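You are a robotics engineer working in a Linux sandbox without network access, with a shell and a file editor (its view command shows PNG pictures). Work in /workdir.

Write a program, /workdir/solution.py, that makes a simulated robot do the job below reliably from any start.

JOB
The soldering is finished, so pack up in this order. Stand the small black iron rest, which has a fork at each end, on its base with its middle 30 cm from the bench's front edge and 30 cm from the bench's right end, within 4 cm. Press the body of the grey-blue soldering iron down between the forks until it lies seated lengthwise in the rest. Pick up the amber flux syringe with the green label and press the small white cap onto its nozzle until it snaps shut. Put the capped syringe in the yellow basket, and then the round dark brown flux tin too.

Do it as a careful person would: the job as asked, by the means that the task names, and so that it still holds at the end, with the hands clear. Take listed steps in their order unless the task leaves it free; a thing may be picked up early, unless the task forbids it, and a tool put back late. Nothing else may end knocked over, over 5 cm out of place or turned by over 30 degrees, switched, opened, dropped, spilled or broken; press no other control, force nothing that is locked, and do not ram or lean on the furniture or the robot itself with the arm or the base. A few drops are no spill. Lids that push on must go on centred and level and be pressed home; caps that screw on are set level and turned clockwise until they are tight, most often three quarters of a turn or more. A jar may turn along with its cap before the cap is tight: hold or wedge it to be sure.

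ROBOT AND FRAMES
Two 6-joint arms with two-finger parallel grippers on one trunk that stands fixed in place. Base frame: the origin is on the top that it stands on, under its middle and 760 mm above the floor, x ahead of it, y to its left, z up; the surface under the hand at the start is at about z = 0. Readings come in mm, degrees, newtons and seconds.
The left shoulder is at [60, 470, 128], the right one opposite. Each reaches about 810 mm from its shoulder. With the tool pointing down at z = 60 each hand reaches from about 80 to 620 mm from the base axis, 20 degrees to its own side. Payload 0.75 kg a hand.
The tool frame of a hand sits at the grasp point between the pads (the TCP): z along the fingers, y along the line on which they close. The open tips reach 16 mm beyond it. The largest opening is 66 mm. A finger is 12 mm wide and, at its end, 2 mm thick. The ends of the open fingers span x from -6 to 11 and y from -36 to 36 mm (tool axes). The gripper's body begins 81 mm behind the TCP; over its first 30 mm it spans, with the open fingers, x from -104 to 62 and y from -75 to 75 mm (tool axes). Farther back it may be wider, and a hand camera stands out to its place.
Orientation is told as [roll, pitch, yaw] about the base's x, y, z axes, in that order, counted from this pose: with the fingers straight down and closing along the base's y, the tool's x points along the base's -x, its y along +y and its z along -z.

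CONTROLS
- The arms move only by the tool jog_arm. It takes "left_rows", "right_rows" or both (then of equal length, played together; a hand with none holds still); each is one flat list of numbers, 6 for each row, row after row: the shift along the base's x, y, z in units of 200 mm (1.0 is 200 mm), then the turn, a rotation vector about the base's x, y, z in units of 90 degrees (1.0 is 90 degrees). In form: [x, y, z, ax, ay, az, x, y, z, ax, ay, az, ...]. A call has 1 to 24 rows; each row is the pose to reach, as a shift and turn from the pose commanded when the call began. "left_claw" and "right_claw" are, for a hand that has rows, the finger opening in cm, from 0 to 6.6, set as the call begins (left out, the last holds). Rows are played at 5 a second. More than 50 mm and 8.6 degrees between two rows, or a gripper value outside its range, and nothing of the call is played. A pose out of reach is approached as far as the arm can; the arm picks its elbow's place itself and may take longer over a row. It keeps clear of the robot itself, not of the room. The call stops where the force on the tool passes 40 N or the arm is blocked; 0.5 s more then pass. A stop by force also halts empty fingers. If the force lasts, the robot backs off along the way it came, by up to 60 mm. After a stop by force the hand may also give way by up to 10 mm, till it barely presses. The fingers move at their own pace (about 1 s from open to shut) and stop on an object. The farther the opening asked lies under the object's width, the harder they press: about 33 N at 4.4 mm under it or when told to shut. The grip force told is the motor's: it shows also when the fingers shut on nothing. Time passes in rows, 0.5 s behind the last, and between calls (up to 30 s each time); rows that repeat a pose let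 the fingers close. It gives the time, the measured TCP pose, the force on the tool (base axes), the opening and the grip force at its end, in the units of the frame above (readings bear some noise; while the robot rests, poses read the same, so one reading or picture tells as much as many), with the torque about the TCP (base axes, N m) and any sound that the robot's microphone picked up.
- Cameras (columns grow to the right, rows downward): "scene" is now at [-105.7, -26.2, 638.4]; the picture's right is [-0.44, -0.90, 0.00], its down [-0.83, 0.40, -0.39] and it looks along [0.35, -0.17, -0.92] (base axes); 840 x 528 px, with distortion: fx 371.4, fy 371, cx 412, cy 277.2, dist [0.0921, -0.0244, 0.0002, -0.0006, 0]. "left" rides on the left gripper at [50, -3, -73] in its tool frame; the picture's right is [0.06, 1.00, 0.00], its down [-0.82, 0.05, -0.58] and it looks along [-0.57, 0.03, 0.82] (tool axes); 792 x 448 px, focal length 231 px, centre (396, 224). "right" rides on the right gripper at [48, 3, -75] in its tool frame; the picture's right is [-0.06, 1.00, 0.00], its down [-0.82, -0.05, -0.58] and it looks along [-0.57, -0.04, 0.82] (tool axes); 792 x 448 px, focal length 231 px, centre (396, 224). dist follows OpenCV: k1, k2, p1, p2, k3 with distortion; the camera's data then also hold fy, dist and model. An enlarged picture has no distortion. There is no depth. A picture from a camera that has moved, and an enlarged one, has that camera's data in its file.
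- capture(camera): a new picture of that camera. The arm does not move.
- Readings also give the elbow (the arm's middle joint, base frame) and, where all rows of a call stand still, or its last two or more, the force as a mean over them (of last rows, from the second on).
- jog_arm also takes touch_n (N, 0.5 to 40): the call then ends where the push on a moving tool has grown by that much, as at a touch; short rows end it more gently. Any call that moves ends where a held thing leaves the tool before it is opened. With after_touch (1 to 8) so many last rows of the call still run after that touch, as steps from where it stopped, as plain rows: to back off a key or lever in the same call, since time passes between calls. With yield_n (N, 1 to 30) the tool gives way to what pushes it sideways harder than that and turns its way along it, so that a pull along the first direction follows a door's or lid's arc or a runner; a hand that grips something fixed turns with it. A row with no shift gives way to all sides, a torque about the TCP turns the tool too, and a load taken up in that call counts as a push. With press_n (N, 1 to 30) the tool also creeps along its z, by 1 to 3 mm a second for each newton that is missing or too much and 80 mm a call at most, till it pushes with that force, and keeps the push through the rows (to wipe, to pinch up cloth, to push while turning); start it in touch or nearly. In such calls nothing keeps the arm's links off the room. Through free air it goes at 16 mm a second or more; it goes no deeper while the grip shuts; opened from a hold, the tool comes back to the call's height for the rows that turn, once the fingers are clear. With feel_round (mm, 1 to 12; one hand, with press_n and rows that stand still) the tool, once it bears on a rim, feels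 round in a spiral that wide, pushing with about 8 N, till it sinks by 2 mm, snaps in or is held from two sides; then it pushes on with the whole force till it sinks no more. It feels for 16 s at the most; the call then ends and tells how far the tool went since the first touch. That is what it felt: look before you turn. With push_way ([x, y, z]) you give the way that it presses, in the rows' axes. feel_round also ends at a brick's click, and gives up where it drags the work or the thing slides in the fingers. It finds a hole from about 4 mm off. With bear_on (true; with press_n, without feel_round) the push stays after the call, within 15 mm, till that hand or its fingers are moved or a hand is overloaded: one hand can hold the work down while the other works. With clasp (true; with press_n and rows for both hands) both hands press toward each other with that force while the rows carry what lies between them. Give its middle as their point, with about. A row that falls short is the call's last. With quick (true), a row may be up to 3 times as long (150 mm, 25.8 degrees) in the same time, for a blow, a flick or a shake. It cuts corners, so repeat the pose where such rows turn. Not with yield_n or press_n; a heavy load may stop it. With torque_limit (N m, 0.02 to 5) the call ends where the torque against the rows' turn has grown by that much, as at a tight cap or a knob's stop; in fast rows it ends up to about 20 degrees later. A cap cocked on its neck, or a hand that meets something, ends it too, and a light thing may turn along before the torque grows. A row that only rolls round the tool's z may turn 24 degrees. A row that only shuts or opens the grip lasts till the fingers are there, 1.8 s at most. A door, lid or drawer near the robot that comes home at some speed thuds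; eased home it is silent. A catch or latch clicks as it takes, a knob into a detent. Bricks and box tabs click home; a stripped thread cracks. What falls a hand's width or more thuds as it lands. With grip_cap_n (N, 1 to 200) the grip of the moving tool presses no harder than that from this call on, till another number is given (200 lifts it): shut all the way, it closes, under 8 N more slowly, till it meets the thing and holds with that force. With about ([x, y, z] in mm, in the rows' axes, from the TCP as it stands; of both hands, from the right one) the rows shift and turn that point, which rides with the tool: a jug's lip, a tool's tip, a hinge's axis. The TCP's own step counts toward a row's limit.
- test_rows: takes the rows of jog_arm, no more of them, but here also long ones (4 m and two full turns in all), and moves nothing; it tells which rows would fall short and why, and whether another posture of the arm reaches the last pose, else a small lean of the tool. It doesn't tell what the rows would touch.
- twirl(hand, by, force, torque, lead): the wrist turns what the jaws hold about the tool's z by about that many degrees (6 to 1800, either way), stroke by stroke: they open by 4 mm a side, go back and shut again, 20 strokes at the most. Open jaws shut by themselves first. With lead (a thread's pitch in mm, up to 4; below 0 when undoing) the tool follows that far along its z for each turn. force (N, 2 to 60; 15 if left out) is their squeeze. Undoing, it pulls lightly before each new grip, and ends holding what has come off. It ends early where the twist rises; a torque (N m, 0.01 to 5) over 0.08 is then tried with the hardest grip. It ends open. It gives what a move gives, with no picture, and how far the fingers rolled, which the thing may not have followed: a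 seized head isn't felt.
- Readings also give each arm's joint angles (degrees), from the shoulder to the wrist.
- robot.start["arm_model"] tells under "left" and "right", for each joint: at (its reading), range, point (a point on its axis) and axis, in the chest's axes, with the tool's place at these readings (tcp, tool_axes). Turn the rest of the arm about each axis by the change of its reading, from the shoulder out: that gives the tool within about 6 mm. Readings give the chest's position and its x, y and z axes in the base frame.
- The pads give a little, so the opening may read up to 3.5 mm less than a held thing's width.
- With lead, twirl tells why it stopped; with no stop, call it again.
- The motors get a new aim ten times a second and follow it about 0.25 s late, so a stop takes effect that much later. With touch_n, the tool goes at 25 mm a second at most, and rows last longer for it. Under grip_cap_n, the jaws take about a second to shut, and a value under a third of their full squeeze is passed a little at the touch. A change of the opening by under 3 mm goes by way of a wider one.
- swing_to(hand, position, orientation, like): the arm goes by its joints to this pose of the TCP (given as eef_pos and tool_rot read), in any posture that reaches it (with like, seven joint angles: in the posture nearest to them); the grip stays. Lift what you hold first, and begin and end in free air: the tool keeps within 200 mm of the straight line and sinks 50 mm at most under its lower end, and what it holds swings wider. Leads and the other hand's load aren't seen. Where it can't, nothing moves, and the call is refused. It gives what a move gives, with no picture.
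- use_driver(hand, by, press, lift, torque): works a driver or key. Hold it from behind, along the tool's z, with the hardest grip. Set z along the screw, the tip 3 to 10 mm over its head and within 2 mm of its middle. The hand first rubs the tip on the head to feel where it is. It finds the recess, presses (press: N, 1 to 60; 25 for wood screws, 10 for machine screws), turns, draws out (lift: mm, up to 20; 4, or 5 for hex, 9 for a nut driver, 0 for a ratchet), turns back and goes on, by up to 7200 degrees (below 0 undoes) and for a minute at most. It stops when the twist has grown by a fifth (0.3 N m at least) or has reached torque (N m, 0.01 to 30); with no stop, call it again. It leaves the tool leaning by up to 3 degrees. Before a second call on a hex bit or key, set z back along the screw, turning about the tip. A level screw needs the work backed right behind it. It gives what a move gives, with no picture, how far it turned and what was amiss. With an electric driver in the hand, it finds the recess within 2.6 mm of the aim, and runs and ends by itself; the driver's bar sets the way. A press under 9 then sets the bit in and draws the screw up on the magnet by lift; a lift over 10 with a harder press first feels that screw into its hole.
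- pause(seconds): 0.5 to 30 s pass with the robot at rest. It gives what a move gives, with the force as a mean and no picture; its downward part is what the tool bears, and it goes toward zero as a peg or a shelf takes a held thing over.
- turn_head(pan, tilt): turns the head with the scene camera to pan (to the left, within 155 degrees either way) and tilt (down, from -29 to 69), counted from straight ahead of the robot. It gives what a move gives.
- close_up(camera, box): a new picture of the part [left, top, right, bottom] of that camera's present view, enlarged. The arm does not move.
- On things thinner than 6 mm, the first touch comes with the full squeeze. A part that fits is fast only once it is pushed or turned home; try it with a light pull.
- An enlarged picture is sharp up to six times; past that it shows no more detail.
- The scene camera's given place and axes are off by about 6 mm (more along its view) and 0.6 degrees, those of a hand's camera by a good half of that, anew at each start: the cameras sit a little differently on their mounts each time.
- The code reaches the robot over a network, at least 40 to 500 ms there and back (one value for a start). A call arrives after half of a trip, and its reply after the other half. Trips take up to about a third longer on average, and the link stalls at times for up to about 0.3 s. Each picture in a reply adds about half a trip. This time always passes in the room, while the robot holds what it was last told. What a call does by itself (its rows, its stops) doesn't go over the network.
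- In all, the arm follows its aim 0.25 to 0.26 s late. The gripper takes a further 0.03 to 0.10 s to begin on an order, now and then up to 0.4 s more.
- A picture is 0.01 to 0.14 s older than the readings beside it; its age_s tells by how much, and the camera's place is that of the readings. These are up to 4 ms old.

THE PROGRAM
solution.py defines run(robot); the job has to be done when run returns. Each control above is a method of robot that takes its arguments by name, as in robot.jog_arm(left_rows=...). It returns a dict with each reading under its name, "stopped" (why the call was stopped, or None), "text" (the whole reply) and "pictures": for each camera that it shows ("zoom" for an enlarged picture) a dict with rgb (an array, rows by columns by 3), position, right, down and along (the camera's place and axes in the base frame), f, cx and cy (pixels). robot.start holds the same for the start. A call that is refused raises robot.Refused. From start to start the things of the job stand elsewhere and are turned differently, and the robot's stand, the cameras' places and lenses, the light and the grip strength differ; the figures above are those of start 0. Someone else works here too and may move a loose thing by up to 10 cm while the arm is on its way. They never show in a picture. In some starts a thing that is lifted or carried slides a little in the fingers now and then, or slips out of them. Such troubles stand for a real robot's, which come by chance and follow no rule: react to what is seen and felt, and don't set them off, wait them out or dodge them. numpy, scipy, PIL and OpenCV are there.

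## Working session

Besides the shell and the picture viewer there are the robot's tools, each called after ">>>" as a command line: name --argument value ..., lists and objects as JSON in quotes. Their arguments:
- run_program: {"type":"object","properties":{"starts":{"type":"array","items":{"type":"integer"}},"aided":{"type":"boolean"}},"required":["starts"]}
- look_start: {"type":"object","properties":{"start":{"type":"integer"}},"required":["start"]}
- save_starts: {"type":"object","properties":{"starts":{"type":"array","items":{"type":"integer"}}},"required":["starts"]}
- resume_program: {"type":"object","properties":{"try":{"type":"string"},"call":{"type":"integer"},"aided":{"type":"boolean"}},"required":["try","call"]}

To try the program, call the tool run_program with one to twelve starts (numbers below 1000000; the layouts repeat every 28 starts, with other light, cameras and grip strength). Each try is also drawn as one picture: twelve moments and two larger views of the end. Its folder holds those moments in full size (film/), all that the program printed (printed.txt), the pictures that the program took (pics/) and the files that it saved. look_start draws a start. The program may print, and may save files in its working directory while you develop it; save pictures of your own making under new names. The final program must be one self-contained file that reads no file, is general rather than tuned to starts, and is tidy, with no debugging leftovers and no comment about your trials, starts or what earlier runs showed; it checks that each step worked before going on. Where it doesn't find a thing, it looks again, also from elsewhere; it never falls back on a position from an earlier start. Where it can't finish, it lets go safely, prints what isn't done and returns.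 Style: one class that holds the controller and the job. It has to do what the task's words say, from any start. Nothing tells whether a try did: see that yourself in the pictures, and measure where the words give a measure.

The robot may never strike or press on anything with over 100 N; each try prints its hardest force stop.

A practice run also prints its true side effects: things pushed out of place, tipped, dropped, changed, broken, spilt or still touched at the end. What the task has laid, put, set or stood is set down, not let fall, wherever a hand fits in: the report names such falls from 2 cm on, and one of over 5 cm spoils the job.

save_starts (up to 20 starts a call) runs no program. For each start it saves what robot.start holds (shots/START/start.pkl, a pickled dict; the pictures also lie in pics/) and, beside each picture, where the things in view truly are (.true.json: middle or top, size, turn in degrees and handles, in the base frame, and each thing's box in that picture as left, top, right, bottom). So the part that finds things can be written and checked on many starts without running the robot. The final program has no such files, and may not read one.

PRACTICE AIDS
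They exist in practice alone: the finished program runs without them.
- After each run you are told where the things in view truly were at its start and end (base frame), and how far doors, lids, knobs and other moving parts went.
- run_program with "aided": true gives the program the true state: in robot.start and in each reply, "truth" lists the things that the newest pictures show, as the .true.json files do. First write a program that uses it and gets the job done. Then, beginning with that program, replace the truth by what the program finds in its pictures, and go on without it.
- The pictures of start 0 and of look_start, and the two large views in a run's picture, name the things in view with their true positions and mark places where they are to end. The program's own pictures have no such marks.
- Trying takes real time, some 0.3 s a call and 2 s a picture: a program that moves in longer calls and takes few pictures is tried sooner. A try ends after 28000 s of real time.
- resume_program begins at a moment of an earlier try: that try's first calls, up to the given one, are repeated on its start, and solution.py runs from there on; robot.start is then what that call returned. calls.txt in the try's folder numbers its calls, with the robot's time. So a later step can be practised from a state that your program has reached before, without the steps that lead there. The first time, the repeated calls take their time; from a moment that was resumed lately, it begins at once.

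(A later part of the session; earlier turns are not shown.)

```bash
cd /workdir && cat build.sh && ./build.sh && wc -l solution.py && python -m py_compile solution.py && awk 'length>120' solution.py | wc -l && grep -n -i -E "open\(|dev|debug|trial|imwrite|pickle|truth|TODO" solution.py | head -20
```

```text
#!/bin/sh
cd /workdir; cat src/p*.py > dev/sol.py
if [ -n "$1" ]; then cat dev/sol.py dev/logger.py $1 > solution.py; else cp dev/sol.py solution.py; fi
python -m pyflakes solution.py 2>/dev/null | grep -v redefinition; python -m py_compile solution.py
1715 solution.py
0
```

```bash
cd /workdir && sed -n 1,420p solution.py
```

```text
"""Pack up the soldering bench: rest, iron, capped syringe and flux tin.

The head camera is calibrated on the wood grain of the bench, which also gives a map of that grain.
Each hand camera is calibrated on its own fingers and finds its place on the map, which corrects the
motor readings. Things are found by colour and measured by fitting their outlines. Units are mm and
degrees; a pose is a 4 x 4 matrix in the base frame; a hand's pose is that of the point between its
fingertips.
"""
import re
from functools import lru_cache
from itertools import product

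import cv2
import numpy as np
from numpy.linalg import inv, norm
from scipy.ndimage import grey_dilation
from scipy.optimize import least_squares
from scipy.spatial import ConvexHull
from scipy.spatial.transform import Rotation

SIDE = {'right': 1, 'left': -1}
SHOULDER = {hand: np.array([60.0, -470.0 * side, 128.2]) for hand, side in SIDE.items()}
UPPER_ARM = np.array([60.0, 0.0, 300.0])
FOREARM = 300.0
WRIST_TO_TCP = 200.0
TCP_TO_TIPS = np.array([3.3, 0.0, 17.0])
JOINT_LOW = np.array([-170, -100, 22, -170, 15, -170])
JOINT_HIGH = np.array([170, 67, 174, 170, 122, 170])
JOINT_MARGIN = np.array([12, 12, 36, 12, 12, 12])
# How far an arm's model may be off: six joint angles, three shifts of its base and two tilts.
ARM_DOUBT = np.array([1.5, 0.7, 0.7, 4, 1.5, 3, 5, 5, 3, 0.4, 0.4])
STIFFNESS = np.array([1.0, 3.8, 5.5, 1.4, 1.2, 0.2])  # N m for each degree that a command leads its joint
ROW_UNITS = np.array([200, 200, 200, 90, 90, 90])

# The map of the bench has cells of 1 mm; a view from the head is given as its pan and tilt.
MAP_CORNER = np.array([-260, -720])
MAP_SIZE = (780, 1140)
SURVEY_VIEWS = ((80, 69), (35, 42), (-40, 42), (-80, 69), (0, 69))
SEARCH_VIEWS = ((0, 69), (-70, 69), (70, 69))

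RIM_HEIGHT = 94
PILE_HEIGHT = RIM_HEIGHT + 20  # allowed for broad things that lie across the basket's rim; slim ones get half
ROUND = ('cap', 'tin')

# Tones relative to the bench's wood: the usual value and the tolerance.
COLOURS = {
    'wood': ((-0.1, 0.06, 0.0), (0.6, 0.18, 0.035)),
    'black': ((-0.15, -0.25, 0.03), (0.45, 0.13, 0.035)),
    'blue': ((-0.1, -0.55, 0.02), (1.3, 0.17, 0.05)),
    'amber': ((0.25, 0.48, 0.18), (0.6, 0.27, 0.09)),
    'green': ((0.0, -0.35, 0.18), (0.8, 0.2, 0.09)),
    'white': ((0.95, -0.26, 0.03), (0.45, 0.15, 0.05)),
    'brown': ((-0.15, -0.04, 0.052), (0.7, 0.14, 0.03)),
    'steel': ((0.35, -0.23, 0.025), (0.75, 0.15, 0.04)),
    'yellow': ((0.2, 1.6, 0.9), (1.2, 1.6, 0.75)),
}
# How a thing looks from above: the heights of its origin and of its top, the radius of its corners, the
# least score of a match, and its patches of colour, each as (colour, least x, greatest x, half width).
LOOKS = {
    'basket': (0, RIM_HEIGHT, 38, 0.25, [('yellow', -119, 119, 66)]),
    'syringe': (9, 10, 0, 0.4, [('amber', -36, -15, 9), ('green', -15, 21, 9), ('amber', 21, 36, 9),
                                ('white', 36, 43, 6)]),
    'rest': (0, 8, 5, 0.35, [('black', -56, 56, 23)]),
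    'iron': (8.5, 11, 4, 0.5, [('blue', -58, 58, 11)]),
    'tin': (5, 7, 27, 0.33, [('brown', -27, 27, 27)]),
    'cap': (6, 7, 7, 0.5, [('white', -7, 7, 7)]),
}
# The share of a thing's outline that has to lie on edges for the thing to count as seen, from afar and from close by.
FAR_FIT = {'basket': 0.35, 'syringe': 0.4, 'rest': 0.45, 'iron': 0.42, 'tin': 0.5, 'cap': 0.62}
NEAR_FIT = {'basket': 0.35, 'syringe': 0.42, 'rest': 0.5, 'iron': 0.5, 'tin': 0.45, 'cap': 0.56}

# Where the fingertips take a thing off the bench, in its own frame: the choices of x, the z, and the choices of yaw.
GRIPS = {
    'rest': ((34, -46), 6.5, (90, 270)),
    'iron': ((9,), -5.5, (0, 180)),
    'syringe': ((0,), -5.5, (0, 180)),
    'cap': ((0,), -3.5, range(0, 360, 15)),
    'tin': ((0,), -3.8, range(0, 360, 15)),
}
# Further choices for a thing that lies awkwardly: of sideways lean, of shift along the thing, and of lift.
SPARE_GRIPS = {
    'rest': ((0, 12, -12, 18, -18, 24, -24), (0,), (0, 4)),
    'iron': ((0, 12, -12, 18, -18, 24, -24), (0, -15, 20, -28, 40, -60), (0, 4)),
    'syringe': ((0, 12, -12), (0, -15, 15, -28, 28), (0, 2)),
    'cap': ((0,), (0,), (0, 4)),
    'tin': ((0,), (0,), (0, 4)),
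}
WIDTH = {'rest': 8, 'iron': 20, 'syringe': 18, 'cap': 13, 'tin': 53}
FULL_OPENING = 66
OPENING = {'rest': 28, 'iron': 33, 'syringe': 36, 'cap': 33, 'tin': FULL_OPENING}
IRON_HEIGHT = 17
TIN_THICKNESS = 10

REST_GOAL = (300, 300, 0)  # from the bench's front right corner
IRON_SEAT = (-18, 0, 26.5)  # in the rest's frame
CAP_SEAT = (49, 0, 0)  # in the syringe's frame

PLAY = 20  # how much wider than a thing the fingers open to take it from the other hand
RELEASE = 7  # how far they open to let go where room is short
HOVER = 45  # the height from which a hand first measures a thing
CARRY = 22  # the height to which a load is lifted
SAFE_GAP = 15
WALL_GAP = 5
PILE_GAP = 10
TURNS = sorted(range(-165, 181, 15), key=abs)
ROUNDS = 16  # how often the job is taken up, at most


class PackUp:
    """The controller and the job."""

    def __init__(self, robot):
        self.robot = robot
        self.state = dict(robot.start)
        self.random = np.random.default_rng(0)
        self.shapes = self.make_shapes()
        self.fence = self.skin(self.shapes['fence'])
        self.mount = {camera: np.eye(4) for camera in ('scene', *SIDE)}
        self.arm_error = {hand: np.zeros_like(ARM_DOUBT) for hand in SIDE}
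        self.arm_covariance = {hand: np.diag(ARM_DOUBT ** 2) for hand in SIDE}

        self.lead = {hand: np.zeros(6) for hand in SIDE}  # how far each joint's command is ahead of it
        self.retreat = {}  # where each hand backs off to after trouble
        self.barred = []  # poses that a hand has failed to reach
        self.loads = {hand: {} for hand in SIDE}  # poses of the held things, in their hands' frames
        self.gripped = {}  # the width that each hand has shut on

        self.cells = np.dstack([*(np.indices(MAP_SIZE) + MAP_CORNER[:, None, None]), np.zeros(MAP_SIZE)])
        self.bare = np.zeros(MAP_SIZE, np.uint8)
        self.grain = self.wood = self.corner = self.pile = self.yellow = None
        self.places = {'robot': np.eye(4)}  # poses of what stands or lies on the bench
        self.sightings = {}  # the view in which each thing was found, till it is measured from close by
        self.dropped = set()  # things that may have landed any way up
        self.rolls = dict.fromkeys(LOOKS, 0)

        self.surveyed = self.capped = self.cap_fell = False
        self.cap_sound = None
        self.stowed = {}  # poses of the things put into the basket, in its frame

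    # ------------------------------------------------------------------ geometry

    @staticmethod
    def frame(shift=(0, 0, 0), turn=(0, 0, 0)):
        """The pose with this position and rotation vector."""
        pose = np.eye(4)
        pose[:3, :3] = cv2.Rodrigues(np.radians(np.asarray(turn, float)))[0]
        pose[:3, 3] = shift
        return pose

    @staticmethod
    def apply(pose, points):
        return np.asarray(points, float) @ pose[:3, :3].T + pose[:3, 3]

    @staticmethod
    def step_to(start, end):
        """The shift and the rotation vector, in base axes, that lead from one pose to another."""
        turn = Rotation.from_matrix(end[:3, :3] @ start[:3, :3].T).as_rotvec(degrees=True)
        return np.r_[end[:3, 3] - start[:3, 3], turn]

    @staticmethod
    def heading(pose):
        return np.degrees(np.arctan2(pose[1, 0], pose[0, 0]))

    def stepped(self, pose, step):
        """The pose after a shift and a turn about its own origin, both in base axes."""
        result = self.frame(turn=step[3:]) @ pose
        result[:3, 3] = pose[:3, 3] + step[:3]
        return result

    def raised(self, pose, height):
        return self.frame((0, 0, height)) @ pose

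    def backed(self, pose):
        """A hand's pose, drawn back along its fingers."""
        return pose @ self.frame((0, 0, -HOVER))

    def pointing_down(self, point, yaw, pitch=0):
        """A hand pose with its x axis (the camera's side) toward yaw, leaning to that side by pitch."""
        return self.frame(point, (0, 0, yaw)) @ self.frame(turn=(0, pitch, 0)) @ self.frame(turn=(180, 0, 0))

    def standing(self, point, yaw):
        """The pose of the syringe as it stands on its flange, under a point."""
        return self.frame((*point[:2], 43), (0, 0, yaw)) @ self.frame(turn=(0, -90, 0))

    # ------------------------------------------------------------------ shapes, as lists of convex parts

    @staticmethod
    def part(points):
        """The convex part that encloses the points."""
        hull = ConvexHull(points)
        return {'points': hull.points, 'faces': hull.simplices, 'planes': np.unique(hull.equations.round(5), axis=0)}

    def moved(self, pose, parts):
        return [{'points': self.apply(pose, part['points']), 'faces': part['faces'],
                 'planes': part['planes'] @ inv(pose)}
                for part in parts]

    def box(self, xs, ys, zs):
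        return self.part(list(product(xs, ys, zs)))

    def slab(self, *levels):
        """A part through level rounded rectangles, each as (z, half length, half width, corner radius)."""
        arc = np.radians(np.linspace(0, 90, 7))
        return self.part([(sx * (length - radius + radius * np.cos(a)), sy * (width - radius + radius * np.sin(a)), z)
                          for z, length, width, radius in levels for sx, sy, a in product((1, -1), (1, -1), arc)])

    def disc(self, *levels):
        """A part that is round about z, through (z, radius) levels."""
        return self.slab(*[(z, radius, radius, radius) for z, radius in levels])

    def rod(self, *sections, widen=1.0):
        """A part that is round about x, through (x, radius) sections."""
        return self.part([(x, widen * radius * np.cos(a), radius * np.sin(a))
                          for x, radius in sections for a in np.radians(np.arange(0, 360, 15))])

    def make_shapes(self):
        """The things, each in its own frame, and the robot; 'hollow' is the space inside the basket."""
        forks = [self.box(xs, ys, zs) for xs in ((30, 38), (-50, -42))
                 for ys, zs in (((-12, 12), (4, 18)), ((12, 17), (4, 28)), ((-17, -12), (4, 28)))]
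        mast = [self.disc((0, 50), (65, 50)), self.disc((65, 35), (100, 35)),
                *self.moved(self.frame((0, 0, 80), (0, -17.4, 0)), [self.disc((0, 18), (480, 18))])]
        base = [self.disc((0, 102), (78, 102), (85, 70)), self.disc((85, 42), (150, 42)),
                self.box((-198, -60), (-57, 57), (0, 90))]
        guarded = [self.disc((0, 115), (90, 115)), self.disc((90, 70), (150, 70)),
                   self.box((-210, 0), (-70, 70), (0, 103))]
        feet = [self.frame((x, y, 0)) for x, y, _ in SHOULDER.values()]
        return {
            'robot': mast + [part for foot in feet for part in self.moved(foot, base)],
            'fence': [mast[-1], self.box((-400, -60), (-1, 1), (195, 260)),
                      *(part for foot in feet for part in self.moved(foot, guarded))],
            'forearm': [self.box((-22, 22), (-46, 46), (0, FOREARM + 20))],
            'wrist': [self.box((-25, 19), (-75, 75), (-130, -92)), self.box((19, 60), (-14, 14), (-128, -88)),
                      self.box((-108, -25), (-24, 24), (-175, -113)), self.box((-45, 35), (-40, 40), (-217, -120))],
            'rest': [self.slab((0, 56, 22, 5), (4, 56, 22, 5)), *forks],
            'iron': [self.slab((-8.5, 56, 8.2, 3), (-6.7, 57.7, 10, 4), (6.7, 57.7, 10, 4), (8.5, 56, 8.2, 3)),
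                     self.rod((57.8, 7), (69, 4)), self.rod((69, 2.6), (105, 2.6), (117.3, 0.3))],
            'syringe': [self.rod((-43, 9), (-37, 9), widen=4 / 3), self.rod((-37, 9), (-15, 9)),
                        self.rod((-15, 9), (21, 9)), self.rod((21, 9), (36, 9)), self.rod((36, 8.6), (43, 5))],
            'cap': [self.disc((-6, 5.65), (-5, 6.2), (5, 6.2), (6, 5.65))],
            'tin': [self.disc((-5, 26), (4, 26)), self.disc((4, 25.6), (5, 25.6))],
            'hollow': [self.slab((4, 91, 31, 24), (86, 110, 56, 30), (PILE_HEIGHT, 111, 57, 30))],
            'long walls': [self.part([(x, side * y, z) for x in (-100, 100)
                                      for y, z in ((33, 0), (57, RIM_HEIGHT), (66, RIM_HEIGHT))])
                           for side in (1, -1)],
            'basket': [self.slab((0, 98, 40, 32), (85, 112, 58, 30)),
                       self.slab((RIM_HEIGHT - 0.1, 111, 57, 31), (RIM_HEIGHT, 111, 57, 31)),
                       self.slab((85, 117, 66, 37), (RIM_HEIGHT, 117, 66, 37))],
        }

    def roll_shape(self, name, roll):
        """Roll a thing about the x axis of its frame."""
        self.shapes[name] = self.moved(self.frame(turn=(roll, 0, 0)), self.shapes[name])
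        self.rolls[name] = (self.rolls[name] + roll) % 360

    @lru_cache(maxsize=32)
    def fingers(self, opening):
        """Both fingers, through sections given as (z, least x, greatest x, inner y, outer y)."""
        tip, knee, root = (0, -4.7, 4.7, 0, 0.4), (-45, -19.6, 12.6, 3.7, 23), (-70, -28, 23, 6, 27.3)
        slide = (-90, -24, 18, 7, 27.3)
        return [self.part([(x, side * (opening / 2 + y), z) for z, *span in pair for x in span[:2] for y in span[2:]])
                for pair in ((tip, knee), (knee, root, slide)) for side in (1, -1)]

    def scenery(self, *skip):
        """The pose and the parts of everything known, but for the things and hands to skip."""
        items = [(pose, self.shapes[name]) for name, pose in self.places.items() if name not in skip]
        for hand in (hand for hand in SIDE if hand not in skip):
            items.append((self.pose(hand), self.fingers(self.opening(hand))))
            items += [(self.held(hand, name), self.shapes[name]) for name in self.loads[hand] if name not in skip]
        return items

    def skin(self, parts):
        """Points spread over the parts' surfaces, about 4 mm apart."""
        for part in (part for part in parts if 'skin' not in part):
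            corners = part['points'][part['faces']]
            areas = norm(np.cross(corners[:, 1] - corners[:, 0], corners[:, 2] - corners[:, 0]), axis=1) / 2
            faces = self.random.choice(corners, int(areas.sum() / 16), p=areas / areas.sum())
            weights = self.random.dirichlet((1, 1, 1), len(faces))
            part['skin'] = np.vstack([part['points'], np.einsum('ij,ijk->ik', weights, faces)])
        return np.vstack([part['skin'] for part in parts])

    @staticmethod
    def outside(part, points):
        """How far each point lies outside a part."""
        return (points @ part['planes'][:, :3].T + part['planes'][:, 3]).max(-1)

    def gap(self, pose, parts, points):
        """The least distance between the parts and the points, counted up to 30 mm."""
        points, least = self.apply(inv(pose), points), 30
        for part in parts:
            near = points
            for axis, (low, high) in enumerate(zip(part['points'].min(0) - least, part['points'].max(0) + least)):
                near = near[(near[:, axis] > low) & (near[:, axis] < high)]
            least = self.outside(part, near).min(initial=least)
        return least

    # ------------------------------------------------------------------ kinematics

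    def links(self, hand, joints):
        """Poses of the forearm (at the elbow) and of the hand."""
        side = SIDE[hand]
        upper = self.frame(SHOULDER[hand], (0, 0, side * joints[0])) @ self.frame(turn=(0, joints[1], 0))
        fore = upper @ self.frame(UPPER_ARM, (0, joints[2], 0)) @ self.frame(turn=(0, 0, side * joints[3]))
        wrist = fore @ self.frame((0, 0, FOREARM), (0, joints[4], 0)) @ self.frame(turn=(0, 0, side * joints[5]))
        return fore, wrist @ self.frame(TCP_TO_TIPS + (0, 0, WRIST_TO_TCP))

    def solve(self, hand, pose):
        """Joint angles for a hand pose, with the elbow up; the arm is stretched if it is too far."""
        side = SIDE[hand]
        x, y, z = self.apply(pose, -TCP_TO_TIPS - (0, 0, WRIST_TO_TCP)) - SHOULDER[hand]
        reach, upper = norm((x, y, z)), norm(UPPER_ARM)
        crank = np.arctan2(UPPER_ARM[0], UPPER_ARM[2])
        lift = np.arccos(min(1, (reach ** 2 + upper ** 2 - FOREARM ** 2) / (2 * reach * upper)))
        bend = np.arccos(min(1, (reach ** 2 - upper ** 2 - FOREARM ** 2) / (2 * upper * FOREARM)))
        waist, shoulder, elbow = np.degrees([np.arctan2(y, x), np.arccos(z / reach) - lift - crank, bend + crank])
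        rest = inv(self.frame(turn=(0, 0, waist)) @ self.frame(turn=(0, shoulder + elbow, 0))) @ pose
        roll, pitch, twist = np.degrees([np.arctan2(rest[1, 2], rest[0, 2]), np.arccos(np.clip(rest[2, 2], -1, 1)),
                                         np.arctan2(rest[2, 1], -rest[2, 0])])
        return np.array([side * waist, shoulder, elbow, side * roll, pitch, side * twist])

    def base_error(self, hand, error):
        """How an error of an arm's model shifts and tilts the arm as a whole."""
        return self.frame(SHOULDER[hand] + error[6:9], (*error[9:], 0)) @ self.frame(-SHOULDER[hand])

    def motors(self, hand, pose):
        """The joint readings at which a hand truly has a pose."""
        return self.solve(hand, inv(self.base_error(hand, self.arm_error[hand])) @ pose) - self.arm_error[hand][:6]

    def joint_room(self, hand, pose):
        """How much of its usual margin the tightest joint has left at a pose."""
        joints = self.motors(hand, pose)
        return min(((joints - JOINT_LOW) / JOINT_MARGIN).min(), (JOINT_HIGH - joints).min() / JOINT_MARGIN.min())

    def reading(self, hand):
        """The hand's pose as its motors tell it."""
        pose = self.frame(self.state[f'{hand}_eef_pos'])
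        pose[:3, :3] = Rotation.from_euler('xyz', self.state[f'{hand}_tool_rot'], degrees=True).as_matrix()
        return pose @ self.frame(turn=(0, 180, 0)) @ self.frame(TCP_TO_TIPS)

    def joints(self, hand):
        return self.solve(hand, self.reading(hand))

    def correction(self, hand, error):
        """What turns the present readings into true poses, if the arm's model has this error."""
        joints = np.delete(self.state[f'{hand}_joint angles'], 2)
        return self.base_error(hand, error) @ self.links(hand, joints + error[:6])[1] @ inv(self.links(hand, joints)[1])

    def pose(self, hand):
        """The hand's pose as its camera has corrected it."""
        return self.correction(hand, self.arm_error[hand]) @ self.reading(hand)

    def held(self, hand, name):
        """The pose of a hand's load."""
        return self.pose(hand) @ self.loads[hand][name]

    def opening(self, hand):
        return self.state[f'{hand}_width']

    def slipped(self, hand):
        """Say if a hand's fingers have shut farther than its load allows."""
        return bool(self.loads[hand]) and self.opening(hand) < self.gripped[hand] - 5.5

    def call(self, control, **arguments):
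        """Use a control; keep track of the cap's last sound, and of how far the joints creep toward their commands."""
        commands = {hand: self.joints(hand) + self.lead[hand] for hand in SIDE}
        reply = getattr(self.robot, control)(**arguments)
        self.state.update(reply)
        self.cap_sound = [self.cap_sound, *re.findall('snap|pop', str(reply.get('heard')))][-1]
        self.lead = {hand: commands[hand] - self.joints(hand) for hand in SIDE}
        return reply

    # ------------------------------------------------------------------ pictures

    def make_view(self, camera, picture):
        """A picture with its lens and with its camera's pose, as told and as corrected."""
        told = self.frame(picture['position'])
        axes = np.column_stack([picture[axis] for axis in ('right', 'down', 'along')])
        told[:3, :3] = Rotation.from_matrix(axes).as_matrix()
        return self.corrected({'camera': camera, 'rgb': np.asarray(picture['rgb'], np.float32), 'told': told,
                               'focal': np.array([picture['f'], picture.get('fy', picture['f'])]),
                               'centre': np.array([picture['cx'], picture['cy']]) - 0.5, 'dist': picture.get('dist')})

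    def corrected(self, view):
        """Bring the pose of a camera's newest view up to date with the calibration."""
        camera = view['camera']
        view['pose'] = view['told'] @ self.mount[camera]
        if camera in SIDE:
            view['pose'] = self.correction(camera, self.arm_error[camera]) @ view['pose']
        return view

    def capture(self, camera):
        return self.make_view(camera, self.call('capture', camera=camera)['pictures'][camera])

    def close_up(self, view, point, radius):
        """An enlarged picture of the ball round a point, by the camera that has just taken the view."""
        middle = self.project(view, point)
        half = max(radius * view['focal'][0] / self.apply(inv(view['pose']), point)[2], view['rgb'].shape[0] / 12)
        size = view['rgb'].shape[1::-1]
        middle = np.clip(middle, 0, size)
        box = np.clip([middle - half, middle + half], 0, size).round().astype(int).ravel().tolist()
        return self.make_view(view['camera'], self.call('close_up', camera=view['camera'], box=box)['pictures']['zoom'])

    def look_round(self, pan, tilt):
        """A view from the head, turned that way."""
        if norm(np.subtract(self.state['head pan, tilt'], (pan, tilt))) > 1:
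            self.call('turn_head', pan=pan, tilt=tilt)
        return self.capture('scene')

    def project(self, view, points):
        """The pixels at which a view shows the points."""
        local = self.apply(inv(view['pose']), points)
        flat = local[..., :2] / np.maximum(local[..., 2:], 1)
        if view['dist'] is not None:
            k1, k2, p1, p2, k3 = view['dist']
            square = np.minimum((flat ** 2).sum(-1, keepdims=True), 3)
            flat = (flat * (1 + square * (k1 + square * (k2 + square * k3)) + 2 * (flat @ (p2, p1))[..., None])
                    + square * (p2, p1))
        return flat * view['focal'] + view['centre']

    @staticmethod
    def within(view, pixels):
```

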